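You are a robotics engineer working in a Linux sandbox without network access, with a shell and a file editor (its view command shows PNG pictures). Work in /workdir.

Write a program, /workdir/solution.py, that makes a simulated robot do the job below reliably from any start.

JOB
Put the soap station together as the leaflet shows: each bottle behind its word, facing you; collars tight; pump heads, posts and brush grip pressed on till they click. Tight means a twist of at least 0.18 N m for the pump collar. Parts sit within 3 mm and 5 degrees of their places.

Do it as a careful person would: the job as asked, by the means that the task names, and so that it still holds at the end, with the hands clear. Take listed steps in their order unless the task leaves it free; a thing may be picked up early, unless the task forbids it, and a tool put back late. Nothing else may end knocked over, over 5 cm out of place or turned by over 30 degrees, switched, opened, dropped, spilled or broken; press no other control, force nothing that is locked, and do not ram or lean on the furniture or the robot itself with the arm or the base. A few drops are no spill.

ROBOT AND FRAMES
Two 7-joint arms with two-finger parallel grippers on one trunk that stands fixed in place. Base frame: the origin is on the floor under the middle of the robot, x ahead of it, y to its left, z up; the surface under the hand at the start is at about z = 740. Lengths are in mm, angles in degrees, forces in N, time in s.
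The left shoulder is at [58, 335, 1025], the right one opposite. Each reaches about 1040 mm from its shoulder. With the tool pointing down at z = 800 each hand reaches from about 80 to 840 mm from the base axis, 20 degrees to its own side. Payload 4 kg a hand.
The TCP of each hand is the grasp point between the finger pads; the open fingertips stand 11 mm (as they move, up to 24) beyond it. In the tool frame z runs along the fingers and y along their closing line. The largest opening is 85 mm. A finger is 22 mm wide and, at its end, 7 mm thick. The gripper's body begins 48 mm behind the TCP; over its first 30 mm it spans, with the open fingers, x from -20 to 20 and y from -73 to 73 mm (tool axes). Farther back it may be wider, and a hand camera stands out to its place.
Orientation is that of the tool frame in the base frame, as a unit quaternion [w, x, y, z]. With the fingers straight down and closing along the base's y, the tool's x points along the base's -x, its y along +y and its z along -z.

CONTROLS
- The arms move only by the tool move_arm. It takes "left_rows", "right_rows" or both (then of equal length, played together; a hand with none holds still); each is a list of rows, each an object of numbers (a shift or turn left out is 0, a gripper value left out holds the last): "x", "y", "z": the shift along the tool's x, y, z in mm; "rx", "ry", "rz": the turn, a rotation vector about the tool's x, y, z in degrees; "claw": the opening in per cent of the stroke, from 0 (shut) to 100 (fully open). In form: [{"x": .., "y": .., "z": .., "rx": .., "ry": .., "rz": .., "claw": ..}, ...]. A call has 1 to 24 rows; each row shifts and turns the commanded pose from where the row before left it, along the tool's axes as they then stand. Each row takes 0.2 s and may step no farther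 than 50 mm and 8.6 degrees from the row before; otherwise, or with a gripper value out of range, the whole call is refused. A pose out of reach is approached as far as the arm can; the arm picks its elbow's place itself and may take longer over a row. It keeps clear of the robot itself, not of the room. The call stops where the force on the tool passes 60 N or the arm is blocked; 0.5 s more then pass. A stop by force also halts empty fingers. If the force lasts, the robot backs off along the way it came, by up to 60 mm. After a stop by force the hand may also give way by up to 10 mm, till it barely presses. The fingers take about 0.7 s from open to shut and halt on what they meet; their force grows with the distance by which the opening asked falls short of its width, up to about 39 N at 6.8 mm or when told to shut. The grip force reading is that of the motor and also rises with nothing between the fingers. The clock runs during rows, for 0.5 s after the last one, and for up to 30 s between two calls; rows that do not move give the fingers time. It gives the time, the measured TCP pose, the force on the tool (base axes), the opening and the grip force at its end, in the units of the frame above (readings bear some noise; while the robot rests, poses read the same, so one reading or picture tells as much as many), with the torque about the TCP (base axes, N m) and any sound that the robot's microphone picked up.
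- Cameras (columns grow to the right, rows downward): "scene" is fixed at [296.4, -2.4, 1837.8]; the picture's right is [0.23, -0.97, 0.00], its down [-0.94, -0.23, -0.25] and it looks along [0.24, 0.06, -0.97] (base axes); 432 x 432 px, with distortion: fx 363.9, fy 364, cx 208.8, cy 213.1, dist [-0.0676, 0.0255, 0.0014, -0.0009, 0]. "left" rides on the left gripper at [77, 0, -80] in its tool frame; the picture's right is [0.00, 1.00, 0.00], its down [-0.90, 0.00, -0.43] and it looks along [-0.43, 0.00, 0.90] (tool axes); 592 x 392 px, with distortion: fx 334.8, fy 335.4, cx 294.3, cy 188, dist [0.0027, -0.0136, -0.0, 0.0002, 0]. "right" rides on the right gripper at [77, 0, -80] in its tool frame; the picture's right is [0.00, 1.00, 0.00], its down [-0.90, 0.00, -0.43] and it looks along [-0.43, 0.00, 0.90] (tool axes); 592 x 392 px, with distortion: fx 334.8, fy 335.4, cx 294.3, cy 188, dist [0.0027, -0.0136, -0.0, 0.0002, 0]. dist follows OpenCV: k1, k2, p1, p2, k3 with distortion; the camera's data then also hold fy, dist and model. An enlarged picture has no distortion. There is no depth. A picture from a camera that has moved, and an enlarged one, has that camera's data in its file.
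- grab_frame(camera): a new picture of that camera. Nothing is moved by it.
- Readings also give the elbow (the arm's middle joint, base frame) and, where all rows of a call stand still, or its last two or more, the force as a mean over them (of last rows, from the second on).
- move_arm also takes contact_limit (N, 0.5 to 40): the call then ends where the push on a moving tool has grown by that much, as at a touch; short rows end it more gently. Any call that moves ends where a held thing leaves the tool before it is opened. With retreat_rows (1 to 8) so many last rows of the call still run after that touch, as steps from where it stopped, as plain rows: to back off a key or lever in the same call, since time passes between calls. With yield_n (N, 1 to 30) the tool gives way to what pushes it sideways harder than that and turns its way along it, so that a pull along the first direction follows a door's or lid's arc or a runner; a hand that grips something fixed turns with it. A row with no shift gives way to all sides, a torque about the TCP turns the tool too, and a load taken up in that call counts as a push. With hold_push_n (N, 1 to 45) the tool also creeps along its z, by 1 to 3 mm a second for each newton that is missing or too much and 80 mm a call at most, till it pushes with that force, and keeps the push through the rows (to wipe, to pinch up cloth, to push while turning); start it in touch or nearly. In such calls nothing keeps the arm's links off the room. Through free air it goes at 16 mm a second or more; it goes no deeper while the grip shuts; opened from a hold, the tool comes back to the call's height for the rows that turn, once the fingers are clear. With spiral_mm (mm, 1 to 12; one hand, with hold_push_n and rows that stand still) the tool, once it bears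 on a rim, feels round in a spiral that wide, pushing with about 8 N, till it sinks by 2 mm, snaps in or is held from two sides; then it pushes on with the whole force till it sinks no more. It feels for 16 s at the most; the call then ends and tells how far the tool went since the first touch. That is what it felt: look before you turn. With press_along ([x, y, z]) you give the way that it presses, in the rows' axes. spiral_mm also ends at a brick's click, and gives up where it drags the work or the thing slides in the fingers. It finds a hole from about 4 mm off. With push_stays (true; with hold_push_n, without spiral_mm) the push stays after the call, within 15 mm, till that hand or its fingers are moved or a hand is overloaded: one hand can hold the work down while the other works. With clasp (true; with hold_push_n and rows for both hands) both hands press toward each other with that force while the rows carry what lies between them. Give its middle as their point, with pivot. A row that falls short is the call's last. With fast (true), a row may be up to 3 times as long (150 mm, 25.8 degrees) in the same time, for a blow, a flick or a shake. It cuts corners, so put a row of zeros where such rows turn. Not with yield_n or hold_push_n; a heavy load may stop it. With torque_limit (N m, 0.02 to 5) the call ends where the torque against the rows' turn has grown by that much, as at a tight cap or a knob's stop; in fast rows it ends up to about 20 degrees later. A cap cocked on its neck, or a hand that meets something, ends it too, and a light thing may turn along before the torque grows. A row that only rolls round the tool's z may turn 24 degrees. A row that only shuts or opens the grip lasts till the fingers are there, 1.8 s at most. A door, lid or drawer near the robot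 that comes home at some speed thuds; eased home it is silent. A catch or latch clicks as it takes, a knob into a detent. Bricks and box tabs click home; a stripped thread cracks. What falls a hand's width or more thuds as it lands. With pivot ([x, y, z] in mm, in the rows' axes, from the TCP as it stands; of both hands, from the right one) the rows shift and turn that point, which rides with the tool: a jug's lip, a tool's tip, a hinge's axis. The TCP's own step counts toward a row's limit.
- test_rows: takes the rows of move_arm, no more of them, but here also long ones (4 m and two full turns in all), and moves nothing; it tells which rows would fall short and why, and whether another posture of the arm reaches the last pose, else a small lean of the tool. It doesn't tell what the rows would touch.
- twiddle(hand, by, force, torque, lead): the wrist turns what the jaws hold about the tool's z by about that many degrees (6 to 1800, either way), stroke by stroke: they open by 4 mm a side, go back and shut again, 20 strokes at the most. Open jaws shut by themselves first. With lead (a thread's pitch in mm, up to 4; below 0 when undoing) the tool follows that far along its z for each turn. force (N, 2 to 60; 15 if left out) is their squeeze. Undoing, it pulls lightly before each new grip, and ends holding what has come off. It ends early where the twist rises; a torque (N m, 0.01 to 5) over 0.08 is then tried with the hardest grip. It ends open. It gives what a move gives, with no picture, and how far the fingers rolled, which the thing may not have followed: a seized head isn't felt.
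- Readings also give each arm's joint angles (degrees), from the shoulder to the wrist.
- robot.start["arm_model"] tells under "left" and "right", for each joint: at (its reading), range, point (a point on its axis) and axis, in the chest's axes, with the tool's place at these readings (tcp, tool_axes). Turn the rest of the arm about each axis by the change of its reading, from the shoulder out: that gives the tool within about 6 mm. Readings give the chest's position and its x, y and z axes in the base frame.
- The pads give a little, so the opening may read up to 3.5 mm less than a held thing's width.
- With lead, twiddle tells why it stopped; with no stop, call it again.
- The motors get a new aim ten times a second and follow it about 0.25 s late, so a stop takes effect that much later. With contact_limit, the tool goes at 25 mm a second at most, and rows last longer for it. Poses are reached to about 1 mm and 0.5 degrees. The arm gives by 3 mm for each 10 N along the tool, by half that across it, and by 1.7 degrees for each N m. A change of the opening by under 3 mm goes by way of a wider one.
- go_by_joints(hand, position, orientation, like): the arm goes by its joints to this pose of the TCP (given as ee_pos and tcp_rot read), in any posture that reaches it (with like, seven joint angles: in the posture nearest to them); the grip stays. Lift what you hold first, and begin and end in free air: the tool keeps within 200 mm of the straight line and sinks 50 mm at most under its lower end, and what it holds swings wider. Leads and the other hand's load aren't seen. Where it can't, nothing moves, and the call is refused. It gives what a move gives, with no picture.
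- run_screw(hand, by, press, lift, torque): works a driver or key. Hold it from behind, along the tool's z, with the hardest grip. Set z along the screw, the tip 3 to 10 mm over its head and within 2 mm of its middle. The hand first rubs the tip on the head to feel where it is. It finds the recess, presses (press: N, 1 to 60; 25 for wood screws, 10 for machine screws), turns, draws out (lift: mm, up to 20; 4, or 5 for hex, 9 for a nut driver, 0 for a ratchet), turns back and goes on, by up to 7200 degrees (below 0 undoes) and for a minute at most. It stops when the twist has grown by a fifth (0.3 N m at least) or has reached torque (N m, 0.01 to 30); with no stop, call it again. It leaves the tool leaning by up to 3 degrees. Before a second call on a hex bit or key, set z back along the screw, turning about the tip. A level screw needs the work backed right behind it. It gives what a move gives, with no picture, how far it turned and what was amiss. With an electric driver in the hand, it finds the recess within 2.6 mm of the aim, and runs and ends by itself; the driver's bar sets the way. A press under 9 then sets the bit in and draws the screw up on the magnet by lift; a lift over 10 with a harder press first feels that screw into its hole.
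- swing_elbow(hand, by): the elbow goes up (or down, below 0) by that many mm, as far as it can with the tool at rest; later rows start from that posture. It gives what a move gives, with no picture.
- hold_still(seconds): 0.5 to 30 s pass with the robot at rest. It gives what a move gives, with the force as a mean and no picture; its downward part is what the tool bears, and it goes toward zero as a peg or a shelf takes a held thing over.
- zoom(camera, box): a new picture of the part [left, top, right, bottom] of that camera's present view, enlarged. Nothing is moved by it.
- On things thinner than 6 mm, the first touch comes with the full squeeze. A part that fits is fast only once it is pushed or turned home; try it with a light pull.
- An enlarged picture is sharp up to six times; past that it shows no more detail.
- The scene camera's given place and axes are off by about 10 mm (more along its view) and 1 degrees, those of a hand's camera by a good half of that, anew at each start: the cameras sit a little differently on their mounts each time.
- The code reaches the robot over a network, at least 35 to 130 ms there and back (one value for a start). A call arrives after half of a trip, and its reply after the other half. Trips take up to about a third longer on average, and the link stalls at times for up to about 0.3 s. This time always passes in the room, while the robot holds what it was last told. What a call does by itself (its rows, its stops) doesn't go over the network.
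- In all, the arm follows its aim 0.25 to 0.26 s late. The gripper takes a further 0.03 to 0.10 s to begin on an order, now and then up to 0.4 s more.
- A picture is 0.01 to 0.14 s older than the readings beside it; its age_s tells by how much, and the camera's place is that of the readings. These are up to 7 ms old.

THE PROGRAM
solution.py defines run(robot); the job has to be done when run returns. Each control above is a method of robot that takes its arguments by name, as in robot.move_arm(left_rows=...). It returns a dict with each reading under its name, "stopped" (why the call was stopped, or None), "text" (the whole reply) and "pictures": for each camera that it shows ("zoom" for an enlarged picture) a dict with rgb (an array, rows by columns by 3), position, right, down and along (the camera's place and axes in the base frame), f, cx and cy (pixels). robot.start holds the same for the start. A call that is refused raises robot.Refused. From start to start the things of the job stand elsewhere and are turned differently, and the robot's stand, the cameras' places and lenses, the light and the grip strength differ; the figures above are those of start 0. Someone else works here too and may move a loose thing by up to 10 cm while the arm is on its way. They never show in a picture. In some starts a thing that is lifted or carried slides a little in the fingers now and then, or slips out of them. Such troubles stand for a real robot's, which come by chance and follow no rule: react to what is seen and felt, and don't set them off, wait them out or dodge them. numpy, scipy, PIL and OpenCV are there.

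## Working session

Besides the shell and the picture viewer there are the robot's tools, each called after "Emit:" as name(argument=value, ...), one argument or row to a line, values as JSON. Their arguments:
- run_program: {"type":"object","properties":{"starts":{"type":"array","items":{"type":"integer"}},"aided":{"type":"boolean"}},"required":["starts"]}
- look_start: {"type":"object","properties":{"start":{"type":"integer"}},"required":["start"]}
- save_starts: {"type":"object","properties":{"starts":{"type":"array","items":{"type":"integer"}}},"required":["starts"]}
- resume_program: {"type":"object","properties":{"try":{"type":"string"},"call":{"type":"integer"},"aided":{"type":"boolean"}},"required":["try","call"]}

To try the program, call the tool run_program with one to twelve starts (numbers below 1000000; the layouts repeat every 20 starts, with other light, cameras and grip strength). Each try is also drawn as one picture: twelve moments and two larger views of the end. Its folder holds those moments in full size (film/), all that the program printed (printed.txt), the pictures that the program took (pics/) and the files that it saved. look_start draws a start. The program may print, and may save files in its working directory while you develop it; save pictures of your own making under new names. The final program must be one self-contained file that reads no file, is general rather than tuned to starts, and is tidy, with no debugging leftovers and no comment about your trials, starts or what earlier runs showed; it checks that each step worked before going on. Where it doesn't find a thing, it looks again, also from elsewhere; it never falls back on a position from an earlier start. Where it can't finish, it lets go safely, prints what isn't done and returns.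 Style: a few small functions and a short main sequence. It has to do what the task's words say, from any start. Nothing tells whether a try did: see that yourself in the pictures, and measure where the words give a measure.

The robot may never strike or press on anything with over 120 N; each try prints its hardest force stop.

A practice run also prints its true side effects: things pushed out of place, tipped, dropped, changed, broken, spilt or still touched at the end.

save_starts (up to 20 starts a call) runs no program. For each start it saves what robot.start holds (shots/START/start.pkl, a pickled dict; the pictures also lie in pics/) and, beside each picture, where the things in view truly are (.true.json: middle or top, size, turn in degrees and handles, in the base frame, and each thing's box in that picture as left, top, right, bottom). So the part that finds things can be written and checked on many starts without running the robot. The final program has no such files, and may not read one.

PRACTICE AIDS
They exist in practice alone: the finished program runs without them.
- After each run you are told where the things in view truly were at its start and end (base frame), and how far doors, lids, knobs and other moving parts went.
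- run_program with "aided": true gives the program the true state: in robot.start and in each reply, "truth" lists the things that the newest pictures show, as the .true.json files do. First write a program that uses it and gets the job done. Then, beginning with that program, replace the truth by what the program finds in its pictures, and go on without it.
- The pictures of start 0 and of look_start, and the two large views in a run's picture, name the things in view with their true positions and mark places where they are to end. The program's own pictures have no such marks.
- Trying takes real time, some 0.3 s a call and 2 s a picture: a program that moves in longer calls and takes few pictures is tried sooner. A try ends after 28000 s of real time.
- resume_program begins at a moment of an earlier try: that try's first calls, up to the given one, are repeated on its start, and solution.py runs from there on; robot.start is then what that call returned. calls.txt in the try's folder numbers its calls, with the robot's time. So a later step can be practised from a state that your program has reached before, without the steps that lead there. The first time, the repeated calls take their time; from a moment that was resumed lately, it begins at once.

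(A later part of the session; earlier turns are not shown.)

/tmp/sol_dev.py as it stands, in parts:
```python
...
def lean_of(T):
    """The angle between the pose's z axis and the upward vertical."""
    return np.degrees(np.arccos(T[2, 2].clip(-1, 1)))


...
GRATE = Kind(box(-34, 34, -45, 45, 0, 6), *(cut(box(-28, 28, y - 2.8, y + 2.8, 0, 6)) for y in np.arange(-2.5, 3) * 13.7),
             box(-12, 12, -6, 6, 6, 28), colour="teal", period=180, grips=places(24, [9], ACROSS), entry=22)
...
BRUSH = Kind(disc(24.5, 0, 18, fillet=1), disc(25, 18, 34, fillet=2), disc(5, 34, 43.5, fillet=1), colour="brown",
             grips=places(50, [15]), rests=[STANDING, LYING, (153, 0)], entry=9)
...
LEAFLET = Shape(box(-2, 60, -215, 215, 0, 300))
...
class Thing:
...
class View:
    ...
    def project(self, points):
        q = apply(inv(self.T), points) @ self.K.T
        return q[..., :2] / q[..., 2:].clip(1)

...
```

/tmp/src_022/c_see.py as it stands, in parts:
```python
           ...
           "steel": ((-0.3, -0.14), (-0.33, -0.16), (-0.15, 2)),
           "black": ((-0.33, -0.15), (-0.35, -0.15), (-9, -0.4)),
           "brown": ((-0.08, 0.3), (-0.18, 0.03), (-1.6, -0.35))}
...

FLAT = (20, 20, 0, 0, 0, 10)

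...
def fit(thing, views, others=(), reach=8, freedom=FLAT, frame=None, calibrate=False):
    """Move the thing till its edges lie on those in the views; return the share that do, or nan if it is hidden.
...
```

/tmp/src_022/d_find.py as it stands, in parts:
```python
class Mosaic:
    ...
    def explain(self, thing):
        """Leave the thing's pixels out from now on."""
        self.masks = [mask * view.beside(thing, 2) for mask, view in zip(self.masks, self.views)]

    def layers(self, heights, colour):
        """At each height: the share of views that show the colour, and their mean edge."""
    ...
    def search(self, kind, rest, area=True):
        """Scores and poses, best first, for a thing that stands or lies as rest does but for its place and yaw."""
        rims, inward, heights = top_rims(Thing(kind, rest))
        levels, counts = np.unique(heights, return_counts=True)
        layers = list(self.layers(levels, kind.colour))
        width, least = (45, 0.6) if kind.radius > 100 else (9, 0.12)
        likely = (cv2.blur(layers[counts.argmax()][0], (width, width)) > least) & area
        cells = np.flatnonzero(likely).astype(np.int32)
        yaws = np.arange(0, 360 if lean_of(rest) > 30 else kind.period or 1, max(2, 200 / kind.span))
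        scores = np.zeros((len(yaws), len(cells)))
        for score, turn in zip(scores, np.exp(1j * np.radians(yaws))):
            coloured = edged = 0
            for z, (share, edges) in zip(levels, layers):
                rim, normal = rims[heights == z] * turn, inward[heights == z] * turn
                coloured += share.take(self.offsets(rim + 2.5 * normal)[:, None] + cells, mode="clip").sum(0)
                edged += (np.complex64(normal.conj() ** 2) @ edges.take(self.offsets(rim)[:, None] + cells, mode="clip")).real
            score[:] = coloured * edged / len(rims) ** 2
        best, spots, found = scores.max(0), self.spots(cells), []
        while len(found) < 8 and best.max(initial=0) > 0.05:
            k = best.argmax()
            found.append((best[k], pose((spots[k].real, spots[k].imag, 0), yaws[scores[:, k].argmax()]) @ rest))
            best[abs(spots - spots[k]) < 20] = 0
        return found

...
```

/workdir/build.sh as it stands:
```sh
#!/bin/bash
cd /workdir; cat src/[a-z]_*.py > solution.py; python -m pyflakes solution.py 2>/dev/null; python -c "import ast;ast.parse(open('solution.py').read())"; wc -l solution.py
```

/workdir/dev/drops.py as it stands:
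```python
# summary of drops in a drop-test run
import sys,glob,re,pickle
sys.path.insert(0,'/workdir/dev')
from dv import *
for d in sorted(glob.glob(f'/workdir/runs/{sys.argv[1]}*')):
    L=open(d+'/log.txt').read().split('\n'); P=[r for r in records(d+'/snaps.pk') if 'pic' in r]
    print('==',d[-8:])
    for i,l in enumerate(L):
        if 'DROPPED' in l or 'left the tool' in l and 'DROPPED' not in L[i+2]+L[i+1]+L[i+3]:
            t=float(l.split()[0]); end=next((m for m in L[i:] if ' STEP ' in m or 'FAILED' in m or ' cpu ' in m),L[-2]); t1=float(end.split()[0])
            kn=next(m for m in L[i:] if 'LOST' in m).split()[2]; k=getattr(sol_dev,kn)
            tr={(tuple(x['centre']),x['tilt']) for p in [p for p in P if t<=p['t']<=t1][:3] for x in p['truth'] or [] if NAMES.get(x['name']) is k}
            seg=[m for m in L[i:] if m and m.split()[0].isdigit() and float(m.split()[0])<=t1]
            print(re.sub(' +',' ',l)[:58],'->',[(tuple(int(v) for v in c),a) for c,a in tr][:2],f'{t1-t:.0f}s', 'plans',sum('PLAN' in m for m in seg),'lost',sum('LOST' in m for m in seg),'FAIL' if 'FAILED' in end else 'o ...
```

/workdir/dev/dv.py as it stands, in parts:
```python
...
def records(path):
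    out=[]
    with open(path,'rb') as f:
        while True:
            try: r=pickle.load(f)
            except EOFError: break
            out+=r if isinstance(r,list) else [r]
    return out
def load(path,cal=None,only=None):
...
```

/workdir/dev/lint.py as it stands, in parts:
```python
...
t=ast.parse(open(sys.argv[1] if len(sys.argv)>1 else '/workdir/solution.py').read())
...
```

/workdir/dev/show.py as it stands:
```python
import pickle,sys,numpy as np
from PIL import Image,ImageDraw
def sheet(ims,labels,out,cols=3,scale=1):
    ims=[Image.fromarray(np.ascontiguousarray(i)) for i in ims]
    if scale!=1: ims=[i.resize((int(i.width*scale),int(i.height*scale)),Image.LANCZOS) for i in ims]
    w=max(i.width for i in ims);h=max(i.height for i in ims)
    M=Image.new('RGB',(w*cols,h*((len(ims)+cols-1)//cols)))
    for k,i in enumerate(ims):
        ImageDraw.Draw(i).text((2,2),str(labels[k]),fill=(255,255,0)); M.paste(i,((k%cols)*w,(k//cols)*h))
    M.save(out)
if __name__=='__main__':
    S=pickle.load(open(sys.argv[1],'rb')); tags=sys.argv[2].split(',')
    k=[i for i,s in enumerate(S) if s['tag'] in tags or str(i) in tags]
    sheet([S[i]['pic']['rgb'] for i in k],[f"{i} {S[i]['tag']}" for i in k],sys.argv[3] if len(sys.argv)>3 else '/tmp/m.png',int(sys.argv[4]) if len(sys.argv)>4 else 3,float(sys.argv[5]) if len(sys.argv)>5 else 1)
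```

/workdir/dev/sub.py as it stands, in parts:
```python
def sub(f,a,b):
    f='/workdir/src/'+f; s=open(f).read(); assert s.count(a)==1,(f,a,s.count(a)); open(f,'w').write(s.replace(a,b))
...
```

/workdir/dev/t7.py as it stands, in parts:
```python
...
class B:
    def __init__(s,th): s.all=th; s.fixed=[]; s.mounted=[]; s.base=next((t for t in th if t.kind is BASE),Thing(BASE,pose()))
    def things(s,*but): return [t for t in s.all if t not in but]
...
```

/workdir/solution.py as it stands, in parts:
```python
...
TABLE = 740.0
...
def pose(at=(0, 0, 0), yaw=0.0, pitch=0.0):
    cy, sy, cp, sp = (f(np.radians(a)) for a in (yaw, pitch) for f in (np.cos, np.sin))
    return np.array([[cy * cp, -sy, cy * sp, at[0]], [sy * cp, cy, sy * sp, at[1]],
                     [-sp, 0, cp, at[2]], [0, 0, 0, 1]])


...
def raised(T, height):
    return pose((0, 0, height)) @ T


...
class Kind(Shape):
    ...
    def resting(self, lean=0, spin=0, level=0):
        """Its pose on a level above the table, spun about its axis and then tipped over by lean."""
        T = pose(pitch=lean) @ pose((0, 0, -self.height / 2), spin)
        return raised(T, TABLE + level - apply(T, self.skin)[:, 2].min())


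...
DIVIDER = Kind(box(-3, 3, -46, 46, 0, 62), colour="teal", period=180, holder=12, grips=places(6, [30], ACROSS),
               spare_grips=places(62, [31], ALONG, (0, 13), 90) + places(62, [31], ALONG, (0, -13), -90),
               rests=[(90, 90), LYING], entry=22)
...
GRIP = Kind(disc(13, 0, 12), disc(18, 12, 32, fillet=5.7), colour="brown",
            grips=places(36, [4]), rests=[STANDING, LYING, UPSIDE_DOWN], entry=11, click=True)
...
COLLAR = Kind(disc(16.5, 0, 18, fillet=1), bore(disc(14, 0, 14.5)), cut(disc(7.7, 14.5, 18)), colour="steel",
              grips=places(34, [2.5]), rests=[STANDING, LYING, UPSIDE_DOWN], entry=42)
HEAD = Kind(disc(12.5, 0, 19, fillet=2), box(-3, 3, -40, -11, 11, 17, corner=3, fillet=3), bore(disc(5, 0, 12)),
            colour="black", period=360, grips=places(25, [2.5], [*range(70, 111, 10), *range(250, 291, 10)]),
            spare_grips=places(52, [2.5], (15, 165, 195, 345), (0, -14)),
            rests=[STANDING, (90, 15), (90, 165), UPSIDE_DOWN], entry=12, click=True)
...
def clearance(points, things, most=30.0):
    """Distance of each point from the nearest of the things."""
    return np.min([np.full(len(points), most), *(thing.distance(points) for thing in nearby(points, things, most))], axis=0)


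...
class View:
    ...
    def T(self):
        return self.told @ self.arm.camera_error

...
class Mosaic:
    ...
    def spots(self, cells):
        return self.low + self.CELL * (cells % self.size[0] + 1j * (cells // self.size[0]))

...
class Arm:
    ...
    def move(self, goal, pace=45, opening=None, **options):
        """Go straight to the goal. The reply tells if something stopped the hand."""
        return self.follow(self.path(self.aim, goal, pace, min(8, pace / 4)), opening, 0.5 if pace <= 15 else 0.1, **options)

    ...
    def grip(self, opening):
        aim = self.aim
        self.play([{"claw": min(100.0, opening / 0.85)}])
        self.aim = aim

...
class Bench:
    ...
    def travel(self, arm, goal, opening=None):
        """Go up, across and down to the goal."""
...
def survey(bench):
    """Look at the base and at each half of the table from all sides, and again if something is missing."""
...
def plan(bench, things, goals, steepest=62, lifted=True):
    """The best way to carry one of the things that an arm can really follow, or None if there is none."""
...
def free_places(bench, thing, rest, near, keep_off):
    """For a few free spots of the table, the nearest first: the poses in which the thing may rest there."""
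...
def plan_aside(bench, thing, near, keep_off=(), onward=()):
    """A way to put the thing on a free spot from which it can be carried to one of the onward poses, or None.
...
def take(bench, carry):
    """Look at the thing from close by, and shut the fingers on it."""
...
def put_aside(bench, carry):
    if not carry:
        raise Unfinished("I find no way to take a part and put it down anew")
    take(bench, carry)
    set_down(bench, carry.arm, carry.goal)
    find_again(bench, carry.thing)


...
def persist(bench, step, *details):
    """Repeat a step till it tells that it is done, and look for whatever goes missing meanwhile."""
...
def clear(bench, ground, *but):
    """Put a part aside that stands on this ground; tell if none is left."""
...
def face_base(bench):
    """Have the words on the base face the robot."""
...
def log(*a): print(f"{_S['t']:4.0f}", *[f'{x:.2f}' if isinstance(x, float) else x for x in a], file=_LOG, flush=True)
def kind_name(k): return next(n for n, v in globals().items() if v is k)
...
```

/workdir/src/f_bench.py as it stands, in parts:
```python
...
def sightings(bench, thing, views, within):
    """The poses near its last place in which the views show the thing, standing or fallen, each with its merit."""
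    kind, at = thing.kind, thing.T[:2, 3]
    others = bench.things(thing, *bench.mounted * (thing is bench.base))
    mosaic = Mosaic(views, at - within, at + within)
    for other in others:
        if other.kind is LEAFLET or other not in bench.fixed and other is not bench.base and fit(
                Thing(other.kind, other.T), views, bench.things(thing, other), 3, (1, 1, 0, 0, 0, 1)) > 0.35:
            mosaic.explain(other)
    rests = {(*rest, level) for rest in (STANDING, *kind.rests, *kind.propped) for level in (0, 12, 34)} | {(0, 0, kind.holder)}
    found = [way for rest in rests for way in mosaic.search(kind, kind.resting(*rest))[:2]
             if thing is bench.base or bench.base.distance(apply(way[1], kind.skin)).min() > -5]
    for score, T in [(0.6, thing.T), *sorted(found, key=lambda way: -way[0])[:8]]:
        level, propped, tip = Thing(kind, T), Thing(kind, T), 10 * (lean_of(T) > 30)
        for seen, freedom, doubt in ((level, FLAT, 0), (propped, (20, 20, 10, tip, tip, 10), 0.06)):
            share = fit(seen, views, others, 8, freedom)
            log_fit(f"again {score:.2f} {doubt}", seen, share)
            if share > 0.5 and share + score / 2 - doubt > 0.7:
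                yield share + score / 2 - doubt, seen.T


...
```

View /tmp/m.png

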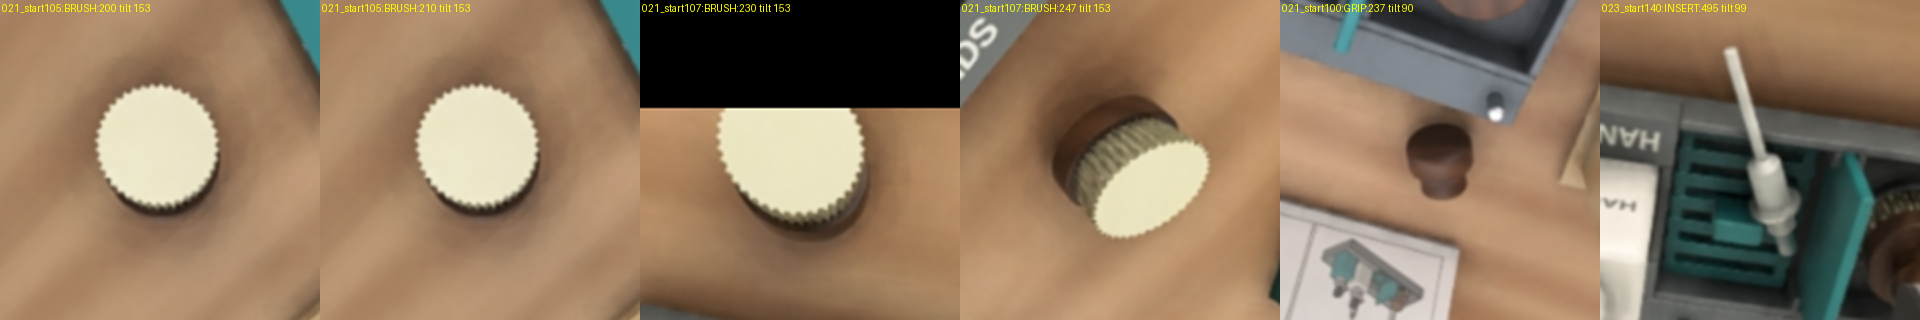

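```bash
cd /workdir && cat > /tmp/c.py <<'EOF'
import sys; sys.path.insert(0,'/workdir/dev')
from dv import *
for run,t0,t1 in (('021_start105',190,210),('021_start107',218,247)):
    path=glob.glob(f'/workdir/runs/*{run}')[-1]+'/snaps.pk'
    P=[r for r in records(path) if 'pic' in r]; V,_=load(path,'run',{i for i,r in enumerate(P) if t0<=r['t']<=t1})
    for v in [v for v in V if v]:
        for x in v.truth:
            if x['name']=='brush head':
                c=v.project(np.array([x['centre']],float)+(0,0,15))[0].astype(int)
                if 5<c[0]<585 and 5<c[1]<385: print([round(float(np.median(t[c[1]-4:c[1]+5,c[0]-4:c[0]+5])),2) for t in v.tones],end=' ')
    print()
EOF
python /tmp/c.py
```

```text
[-0.2, -0.12, 0.5] [-0.21, -0.12, 0.46] [-0.19, -0.1, 0.47] [-0.2, -0.11, 0.49] 
[-0.23, -0.16, 0.6] [-0.22, -0.15, 0.54] [-0.22, -0.13, 0.54] [-0.22, -0.15, 0.53] [-0.22, -0.14, 0.53] 
```

```bash
cd /workdir && cat > /tmp/p.py <<'EOF'
import sys; sys.path.insert(0,'/workdir/dev')
from sub import *
sub('c_see.py','''           "black":''','''           "cream": ((-0.27, -0.14), (-0.19, -0.06), (0.25, 2)),
           "black":''')
sub('d_find.py','''        layers = list(self.layers(levels, kind.colour))
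''','''        layers = list(self.layers(levels, "cream" if kind is BRUSH and lean_of(rest) > 135 else kind.colour))
''')
sub('f_bench.py','''    for other in others:
        if other.kind is LEAFLET or other not in bench.fixed and other is not bench.base and fit(
                Thing(other.kind, other.T), views, bench.things(thing, other), 3, (1, 1, 0, 0, 0, 1)) > 0.35:
            mosaic.explain(other)
''','''    for other in others:
        part = other in bench.loose + bench.mounted and (other.kind is not GRATE or kind.colour == GRATE.colour)
        if other.kind is LEAFLET or part and fit(Thing(other.kind, other.T), views, bench.things(thing, other), 3, STILL) > 0.35:
            mosaic.explain(other)
''')
sub('c_see.py','FLAT = (20, 20, 0, 0, 0, 10)','FLAT, STILL = (20, 20, 0, 0, 0, 10), (1, 1, 0, 0, 0, 1)')
EOF
python /tmp/p.py; sed -i "s/s.all=th; s.fixed=\[\];/s.all=th; s.loose=[t for t in th if t.kind is not BASE]; s.fixed=[];/" dev/t7.py; echo 021_start105:190:210:BRUSH 021_start107:218:247:BRUSH 023_start140:481:524:INSERT | xargs -n 2 -P 2 python dev/t7.py
```

```text
105 BRUSH true [450.0, -365.0, 761.0] 153 10s | 0.92 [-1.  1.  1.] 153
107 BRUSH true [474.0, -66.0, 761.0] 153 18s | 0.97 [1. 0. 1.] 153
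140 INSERT true [572.0, 51.0, 775.0] 99 33s | 0.98 [-1.  1.  1.] 100 | 0.78 [-1. -0. -5.] 102 | 0.72 [0. 2. 9.] 83
```

```bash
cd /workdir && cat > dev/xspoil.py <<'EOF'


# recovery test: lay parts over on purpose, then recover them
_rng = np.random.default_rng(int(time.time() * 1000) % 100000)
def spoil(bench, t, lean):
    near = pose((_rng.uniform(380, 480), _rng.uniform(-250, 250), TABLE))
    rest = t.kind.resting(20) if t.kind is DIVIDER else t.kind.resting(lean, -90 if t.kind is HEAD else 0)
    pts = np.c_[bench.spots.real, bench.spots.imag, np.full(len(bench.spots), TABLE + 4)]
    keep = bench.spots; room = clearance(pts, bench.things(t), 200); bench.spots = keep[room > min(room.max() - 12, 95)]
    G = list(free_places(bench, t, raised(rest, 6), near, ())); bench.spots = keep
    for goals in G:
        c = plan(bench, [t], goals)
        if c: break
    take(bench, c); bench.travel(c.arm, c.goal @ inv(c.arm.held)); c.arm.load = None; c.arm.grip(c.width + 22); c.arm.move(raised(c.arm.aim, 70), 20)
    log('DROPPED', kind_name(t.kind), t.T[:3, 3], float(lean)); log('LOST', kind_name(t.kind)); bench.missing.add(t)
    return True
def stand(bench, t):
    if t.upright: return True
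    put_aside(bench, plan_aside(bench, t, pose((430, 0, TABLE))))
def assemble(bench, todo):
    survey(bench); face_base(bench); done = set()
    for name, kind, seat in list(todo):
        if kind not in (GRATE, DIVIDER, BRUSH, GRIP, HEAD, COLLAR) or kind is COLLAR and name[0] == 'H': continue
        log("STEP", name); t = next(t for t in bench.loose if t.kind is kind and t not in done); done.add(t)
        try:
            if kind is not GRATE: persist(bench, spoil, t, _rng.choice([90, 120]) if kind is not HEAD else 90 if name[0] == 'H' else 120)
            persist(bench, stand, t) if kind in (HEAD, COLLAR) else persist(bench, mount, kind, seat)
        except (Unfinished, AttributeError) as e:
            log('FAILED', name, e); print('FAILED', name, e); bench.missing.clear()
    todo.clear()
EOF
./build.sh && python dev/lint.py && cat dev/xspoil.py >> solution.py
```

```text
1443 solution.py
```

Emit:
run_program(
  starts=[160,161,166,168],
  aided=true,
)

```text
start 160: the program ran to its end; ended at 519 s after 217 calls; force stops 0; side effects: none; picture: runs/024_start160/film.png
truly, at the start (base frame, mm): soap station base middle [623.0, 30.0, 764.0], turned -90.0 degrees; white soap bottle middle [574.0, 335.0, 795.0], turned 15.0 degrees; pump insert middle [680.0, 325.0, 810.0], turned 97.0 degrees; teal soap bottle middle [463.0, 220.0, 795.0], turned -170.0 degrees; pump insert middle [687.0, 265.0, 810.0], turned 97.0 degrees; sponge divider middle [601.0, -188.0, 783.0], turned -94.0 degrees; sponge grate middle [510.0, -423.0, 754.0], turned -113.0 degrees; brush head middle [408.0, 51.0, 762.0], turned 24.0 degrees; cloth rail middle [413.0, -363.0, 746.0], turned 82.0 degrees; pump collar middle [639.0, 431.0, 749.0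], turned -13.0 degrees; pump head middle [429.0, -166.0, 749.0], turned 79.0 degrees; rail post middle [597.0, -248.0, 811.0], turned 86.0 degrees; pump collar middle [573.0, 223.0, 749.0], turned 167.0 degrees; pump head middle [426.0, 346.0, 749.0], turned -5.0 degrees; rail post middle [593.0, -301.0, 811.0], turned 86.0 degrees; brush grip middle [736.0, 63.0, 756.0], turned 121.0 degrees
truly, at the end (base frame, mm): soap station base middle [623.0, 30.0, 764.0], turned -90.0 degrees; white soap bottle middle [574.0, 335.0, 795.0], turned 15.0 degrees; pump insert middle [680.0, 325.0, 810.0], turned 97.0 degrees; teal soap bottle middle [463.0, 220.0, 795.0], turned -170.0 degrees; pump insert middle [687.0, 265.0, 810.0], turned 97.0 degrees; sponge divider middle [609.0, 90.0, 783.0], turned -90.0 degrees; sponge grate middle [610.0, 47.0, 766.0], turned -90.0 degrees; brush head middle [408.0, 51.0, 762.0], turned 24.0 degrees; cloth rail middle [413.0, -363.0, 746.0], turned 82.0 degrees; pump collar middle [639.0, 431.0, 749.0], turned -13.0 degrees; pump head middle [465.0, 33.0, 749.0], turned -30.0 degrees; rail post middle [597.0, -248.0, 811.0], turned 86.0 degrees; pump collar middle [573.0, 223.0, 749.0], turned 167.0 degrees; pump head middle [426.0, 346.0, 749.0], turned -5.0 degrees; rail post middle [593.0, -301.0, 811.0], turned 86.0 degrees; brush grip middle [736.0, 63.0, 756.0], turned 121.0 degrees
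FAILED brush head 'NoneType' object has no attribute 'arm'
FAILED brush grip 'NoneType' object has no attribute 'arm'
FAILED DISHES collar 'NoneType' object has no attribute 'arm'
FAILED DISHES pump head 'NoneType' object has no attribute 'arm'
FAILED HANDS pump head I find no way to take a part and put it down anew

start 161: the program ran to its end; ended at 491 s after 213 calls; force stops 0; side effects: none; picture: runs/024_start161/film.png
truly, at the start (base frame, mm): soap station base middle [554.0, 12.0, 764.0], turned -93.0 degrees; white soap bottle middle [353.0, 459.0, 795.0], turned -76.0 degrees; pump insert middle [563.0, 367.0, 810.0], turned 90.0 degrees; teal soap bottle middle [452.0, 297.0, 795.0], turned 45.0 degrees; pump insert middle [563.0, 307.0, 810.0], turned 90.0 degrees; sponge divider middle [510.0, -196.0, 783.0], turned -99.0 degrees; sponge grate middle [463.0, -458.0, 754.0], turned -154.0 degrees; brush head middle [322.0, 6.0, 762.0], turned 82.0 degrees; cloth rail middle [384.0, -98.0, 746.0], turned 161.0 degrees; pump collar middle [691.0, 216.0, 749.0], turned 149.0 degrees; pump head middle [439.0, 97.0, 749.0], turned 133.0 degrees; rail post middle [500.0, -255.0, 811.0], turned 81.0 degrees; pump collar middle [325.0, 322.0, 749.0], turned -130.0 degrees; pump head middle [443.0, 177.0, 749.0], turned 10.0 degrees; rail post middle [491.0, -308.0, 811.0], turned 81.0 degrees; brush grip middle [583.0, -388.0, 756.0], turned 50.0 degrees
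truly, at the end (base frame, mm): soap station base middle [554.0, 12.0, 764.0], turned -93.0 degrees; white soap bottle middle [353.0, 459.0, 795.0], turned -76.0 degrees; pump insert middle [563.0, 367.0, 810.0], turned 90.0 degrees; teal soap bottle middle [452.0, 297.0, 795.0], turned 45.0 degrees; pump insert middle [563.0, 307.0, 810.0], turned 90.0 degrees; sponge divider middle [543.0, 73.0, 783.0], turned -92.0 degrees; sponge grate middle [543.0, 29.0, 766.0], turned -93.0 degrees; brush head middle [546.0, 116.0, 774.0], turned 27.0 degrees; cloth rail middle [384.0, -98.0, 746.0], turned 161.0 degrees; pump collar middle [691.0, 216.0, 749.0], turned 149.0 degrees; pump head middle [439.0, 97.0, 749.0], turned 133.0 degrees; rail post middle [500.0, -255.0, 811.0], turned 81.0 degrees; pump collar middle [325.0, 322.0, 749.0], turned -130.0 degrees; pump head middle [443.0, 177.0, 749.0], turned 10.0 degrees; rail post middle [491.0, -308.0, 811.0], turned 81.0 degrees; brush grip middle [583.0, -388.0, 756.0], turned 50.0 degrees
truly, parts that move: pizza box lid flap turns from 90 (shut) to 0 (open) degrees: 0 at the start, 0 to 0 on the way, 0 at the end
FAILED brush grip 'NoneType' object has no attribute 'arm'
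FAILED DISHES collar 'NoneType' object has no attribute 'arm'
FAILED DISHES pump head 'NoneType' object has no attribute 'arm'
FAILED HANDS pump head 'NoneType' object has no attribute 'arm'

start 166: the program ran to its end; ended at 425 s after 197 calls; force stops 0; side effects: none; picture: runs/024_start166/film.png
truly, at the start (base frame, mm): soap station base middle [618.0, 54.0, 764.0], turned -88.0 degrees; white soap bottle middle [443.0, 435.0, 795.0], turned -173.0 degrees; pump insert middle [664.0, 331.0, 810.0], turned 105.0 degrees; teal soap bottle middle [550.0, 279.0, 795.0], turned -48.0 degrees; pump insert middle [680.0, 273.0, 810.0], turned 105.0 degrees; sponge divider middle [678.0, -209.0, 783.0], turned -78.0 degrees; sponge grate middle [485.0, -381.0, 754.0], turned 135.0 degrees; brush head middle [509.0, -217.0, 762.0], turned -124.0 degrees; cloth rail middle [446.0, 14.0, 746.0], turned 46.0 degrees; pump collar middle [466.0, 172.0, 749.0], turned -99.0 degrees; pump head middle [487.0, 351.0, 749.0], turned -97.0 degrees; rail post middle [691.0, -268.0, 811.0], turned 102.0 degrees; pump collar middle [408.0, 148.0, 749.0], turned 131.0 degrees; pump head middle [737.0, -25.0, 749.0], turned -178.0 degrees; rail post middle [701.0, -320.0, 811.0], turned 102.0 degrees; brush grip middle [740.0, 98.0, 756.0], turned -80.0 degrees
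truly, at the end (base frame, mm): soap station base middle [618.0, 54.0, 764.0], turned -88.0 degrees; white soap bottle middle [443.0, 435.0, 795.0], turned -173.0 degrees; pump insert middle [664.0, 331.0, 810.0], turned 105.0 degrees; teal soap bottle middle [550.0, 279.0, 795.0], turned -48.0 degrees; pump insert middle [680.0, 273.0, 810.0], turned 105.0 degrees; sponge divider middle [603.0, 114.0, 783.0], turned -88.0 degrees; sponge grate middle [605.0, 70.0, 766.0], turned 92.0 degrees; brush head middle [509.0, -217.0, 762.0], turned -124.0 degrees; cloth rail middle [446.0, 14.0, 746.0], turned 46.0 degrees; pump collar middle [466.0, 172.0, 749.0], turned -99.0 degrees; pump head middle [487.0, 351.0, 749.0], turned -97.0 degrees; rail post middle [691.0, -268.0, 811.0], turned 102.0 degrees; pump collar middle [471.0, -40.0, 749.0], turned 91.0 degrees; pump head middle [737.0, -25.0, 749.0], turned -178.0 degrees; rail post middle [701.0, -320.0, 811.0], turned 102.0 degrees; brush grip middle [740.0, 98.0, 756.0], turned -80.0 degrees
FAILED brush head 'NoneType' object has no attribute 'arm'
FAILED brush grip 'NoneType' object has no attribute 'arm'
FAILED DISHES pump head 'NoneType' object has no attribute 'arm'
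FAILED HANDS pump head 'NoneType' object has no attribute 'arm'

start 168: the program ran to its end; ended at 1233 s after 563 calls; force stops 0; side effects: none; picture: runs/024_start168/film.png
truly, at the start (base frame, mm): soap station base middle [555.0, 153.0, 764.0], turned -92.0 degrees; white soap bottle middle [405.0, 545.0, 795.0], turned -125.0 degrees; pump insert middle [565.0, 461.0, 810.0], turned 98.0 degrees; teal soap bottle middle [386.0, 393.0, 795.0], turned -96.0 degrees; pump insert middle [573.0, 402.0, 810.0], turned 98.0 degrees; sponge divider middle [580.0, -62.0, 783.0], turned -103.0 degrees; sponge grate middle [339.0, -339.0, 754.0], turned -77.0 degrees; brush head middle [394.0, -69.0, 762.0], turned 179.0 degrees; cloth rail middle [281.0, -175.0, 746.0], turned 85.0 degrees; pump collar middle [332.0, 293.0, 749.0], turned 37.0 degrees; pump head middle [474.0, 350.0, 749.0], turned 133.0 degrees; rail post middle [567.0, -120.0, 811.0], turned 77.0 degrees; pump collar middle [308.0, -35.0, 749.0], turned -177.0 degrees; pump head middle [398.0, 317.0, 749.0], turned 139.0 degrees; rail post middle [556.0, -172.0, 811.0], turned 77.0 degrees; brush grip middle [342.0, -135.0, 756.0], turned -15.0 degrees
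truly, at the end (base frame, mm): soap station base middle [555.0, 153.0, 764.0], turned -92.0 degrees; white soap bottle middle [405.0, 545.0, 795.0], turned -125.0 degrees; pump insert middle [565.0, 461.0, 810.0], turned 98.0 degrees; teal soap bottle middle [386.0, 393.0, 795.0], turned -96.0 degrees; pump insert middle [573.0, 402.0, 810.0], turned 98.0 degrees; sponge divider middle [545.0, 213.0, 783.0], turned -92.0 degrees; sponge grate middle [543.0, 170.0, 766.0], turned 88.0 degrees; brush head middle [394.0, -69.0, 762.0], turned 179.0 degrees; cloth rail middle [281.0, -175.0, 746.0], turned 85.0 degrees; pump collar middle [429.0, 2.0, 749.0], turned -111.0 degrees; pump head middle [474.0, 350.0, 749.0], turned 133.0 degrees; rail post middle [567.0, -120.0, 811.0], turned 77.0 degrees; pump collar middle [308.0, -35.0, 749.0], turned -177.0 degrees; pump head middle [398.0, 317.0, 749.0], turned 139.0 degrees; rail post middle [556.0, -172.0, 811.0], turned 77.0 degrees; brush grip middle [426.0, 133.0, 756.0], turned 49.0 degrees
truly, parts that move: pizza box lid flap turns from 90 (shut) to 0 (open) degrees: 0 at the start, 0 to 0 on the way, 0 at the end
FAILED brush head 'NoneType' object has no attribute 'arm'
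FAILED brush grip it didn't work in several tries
FAILED DISHES pump head 'NoneType' object has no attribute 'arm'
FAILED HANDS pump head 'NoneType' object has no attribute 'arm'
```

```bash
cd /workdir; python dev/drops.py 024; K='PLAN|LOST|STEP|FAILED|DROPPED|seated' python dev/lg.py 024_start160 100 520 | cut -c1-130;  K='PLAN|LOST|STEP|FAILED|DROPPED|refit|hand|touch|stopped' python dev/lg.py 024_start168 360 560 | cut -c1-130
```

```text
== start160
 168 DROPPED DIVIDER [470. -51.5 746.8] 120.00 -> [((470, -14, 743), 90)] 150s plans 3 lost 2 ok
 366 DROPPED HEAD [448.1 -94.7 758. ] 90.00 -> [((461, -53, 749), 89), ((426, 346, 749), 0)] 120s plans 2 lost 2 FAIL
== start161
 185 DROPPED DIVIDER [324.6 121.6 747.4] 90.00 -> [((307, 151, 743), 90)] 119s plans 3 lost 1 ok
 331 DROPPED BRUSH [319. 227.9 772. ] 90.00 -> [((336, 211, 765), 89)] 133s plans 2 lost 1 ok
== start166
 175 DROPPED DIVIDER [ 445.7 -329.8 746.7] 90.00 -> [((461, -305, 743), 90)] 131s plans 3 lost 1 ok
 345 DROPPED COLLAR [ 445.3 -312.8 761.4] 90.00 -> [((453, -318, 757), 90), ((466, 172, 749), 0)] 67s plans 1 lost 1 ok
== start168
 202 DROPPED DIVIDER [395.1 101.1 747. ] 120.00 -> [((379, 128, 743), 90)] 140s plans 3 lost 1 ok
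 381 DROPPED GRIP [ 401.7 -254.3 764.2] 90.00 -> [((409, -241, 758), 90)] 714s plans 12 lost 12 FAIL
1139 DROPPED COLLAR [311.7 85.3 762.1] 90.00 -> [((308, -35, 749), 0), ((329, 105, 757), 90)] 70s plans 1 lost 1 ok
148 FIT seated GRATE 0.68 [609.5 47.7 765.3] yaw 90.1 tilt 1.0 | off [-0.5 0.7 -0.7] true yaw -90.00 tilt 0
148 STEP sponge divider
148 PLAN DIVIDER right 1.75 tilts 30 36 winds 199.91 217.07 to [461. -31.2 800.4] 20.00
168 DROPPED DIVIDER [470. -51.5 746.8] 120.00
168 LOST DIVIDER
184 PLAN DIVIDER right 2.94 tilts 45 45 winds 218.04 73.60 to [473.3 59.6 784.4] 90.00
205 LOST DIVIDER
221 PLAN DIVIDER right 2.81 tilts 30 60 winds 219.45 223.10 to [470.2 50. 783.8] 90.00
275 PLAN DIVIDER left 2.85 tilts 30 60 winds 124.88 204.57 to [594.4 90.9 805. ] 0.00
318 FIT seated DIVIDER 0.93 [608.5 90.3 782.5] yaw 90.2 tilt 0.5 | off [-0.5 0.3 -0.5] true yaw -90.00 tilt 180
318 STEP brush head
318 FAILED brush head 'NoneType' object has no attribute 'arm'
318 STEP brush grip
318 FAILED brush grip 'NoneType' object has no attribute 'arm'
318 STEP DISHES collar
318 FAILED DISHES collar 'NoneType' object has no attribute 'arm'
318 STEP DISHES pump head
318 FAILED DISHES pump head 'NoneType' object has no attribute 'arm'
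318 STEP HANDS pump head
341 PLAN HEAD right 2.80 tilts 45 46 winds 45.62 64.72 to [423. -82.7 770.5] 90.00
366 DROPPED HEAD [448.1 -94.7 758. ] 90.00
366 LOST HEAD
378 PLAN HEAD right 0.41 tilts 0 0 winds 239.93 129.88 to [476.5 14. 762.9] 90.00
450 PLAN HEAD right 2.92 tilts 60 30 winds 130.66 144.82 to [439.3 -17.9 765.8] 0.00
463 LOST HEAD
486 FAILED HANDS pump head I find no way to take a part and put it down anew
365 FIT refit GRIP 0.74 [342.5 -133.6 756. ] yaw -3.0 tilt 0.0 | off [0.5 1.4 0. ] true yaw -15.00 tilt 0
381 DROPPED GRIP [401.7 -254.3 764.2] 90.00
381 LOST GRIP
402 PLAN GRIP right 2.44 tilts 45 45 winds 136.40 171.35 to [424.2 119.9 768.7] 0.00
421 FIT refit GRIP 0.94 [407. -242.9 757.8] yaw 60.0 tilt 90.0 | off [-2. -1.9 -0.2] true yaw -30.00 tilt 90
433 FIT hand GRIP 1.00 [430.5 131.2 792.3] yaw 60.4 tilt 0.4 | off [-0.5 0.2 -0.7] true yaw 48.00 tilt 0
439 touch 0 [0.2 0.9 -1.3]
462 PLAN GRIP left 0.14 tilts 0 0 winds 115.01 116.52 to [546.4 259.5 812.5] 0.00
480 FIT refit GRIP 0.91 [431. 132.1 756. ] yaw 6.7 tilt 0.0 | off [-0. 1.1 0. ] true yaw 48.00 tilt 0
489 FIT hand GRIP 0.95 [546.3 260.7 835.2] yaw 27.6 tilt 0.3 | off [0.3 1.7 0.2] true yaw 70.00 tilt 0
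489 FIT refit BASE 0.79 [555.3 154.1 764. ] yaw -92.0 tilt 0.0 | off [0.3 1.1 0. ] true yaw -92.00 tilt 0
495 touch 0 [-0.1 0.2 -4.6]
495 LOST GRIP
500 FIT hand GRIP 0.98 [430.9 132.5 790.6] yaw 6.6 tilt 0.5 | off [-0.1 1.5 -0.4] true yaw 49.00 tilt 0
506 touch 0 [-0.8 0.3 0.2]
521 PLAN GRIP left 0.15 tilts 0 0 winds 124.66 116.62 to [546. 259.7 812.5] 0.00
539 FIT refit GRIP 0.94 [430.2 132.3 756. ] yaw -3.7 tilt 0.0 | off [0.2 1.3 0. ] true yaw 49.00 tilt 0
548 FIT hand GRIP 0.95 [545.8 259.7 836.8] yaw 7.8 tilt 0.7 | off [-0.2 1.7 -0.2] true yaw 60.00 tilt 1
548 FIT refit BASE 0.79 [555.4 154.3 764. ] yaw -92.1 tilt 0.0 | off [0.4 1.3 0. ] true yaw -92.00 tilt 0
555 touch 0 [-0. -0.5 -5.7]
555 LOST GRIP
560 FIT hand GRIP 0.95 [429.4 132.9 790.2] yaw -3.8 tilt 0.5 | off [0.4 1.9 0.2] true yaw 48.00 tilt 1
```

```bash
cd /workdir && ./build.sh && wc -l solution.py src/*.py
```

```text
1443 solution.py
  1443 solution.py
   189 src/a_shapes.py
   143 src/b_parts.py
   160 src/c_see.py
    89 src/d_find.py
   159 src/e_arm.py
   237 src/f_bench.py
   140 src/g_plan.py
   293 src/h_job.py
    33 src/z_dev.py
  2886 total
```

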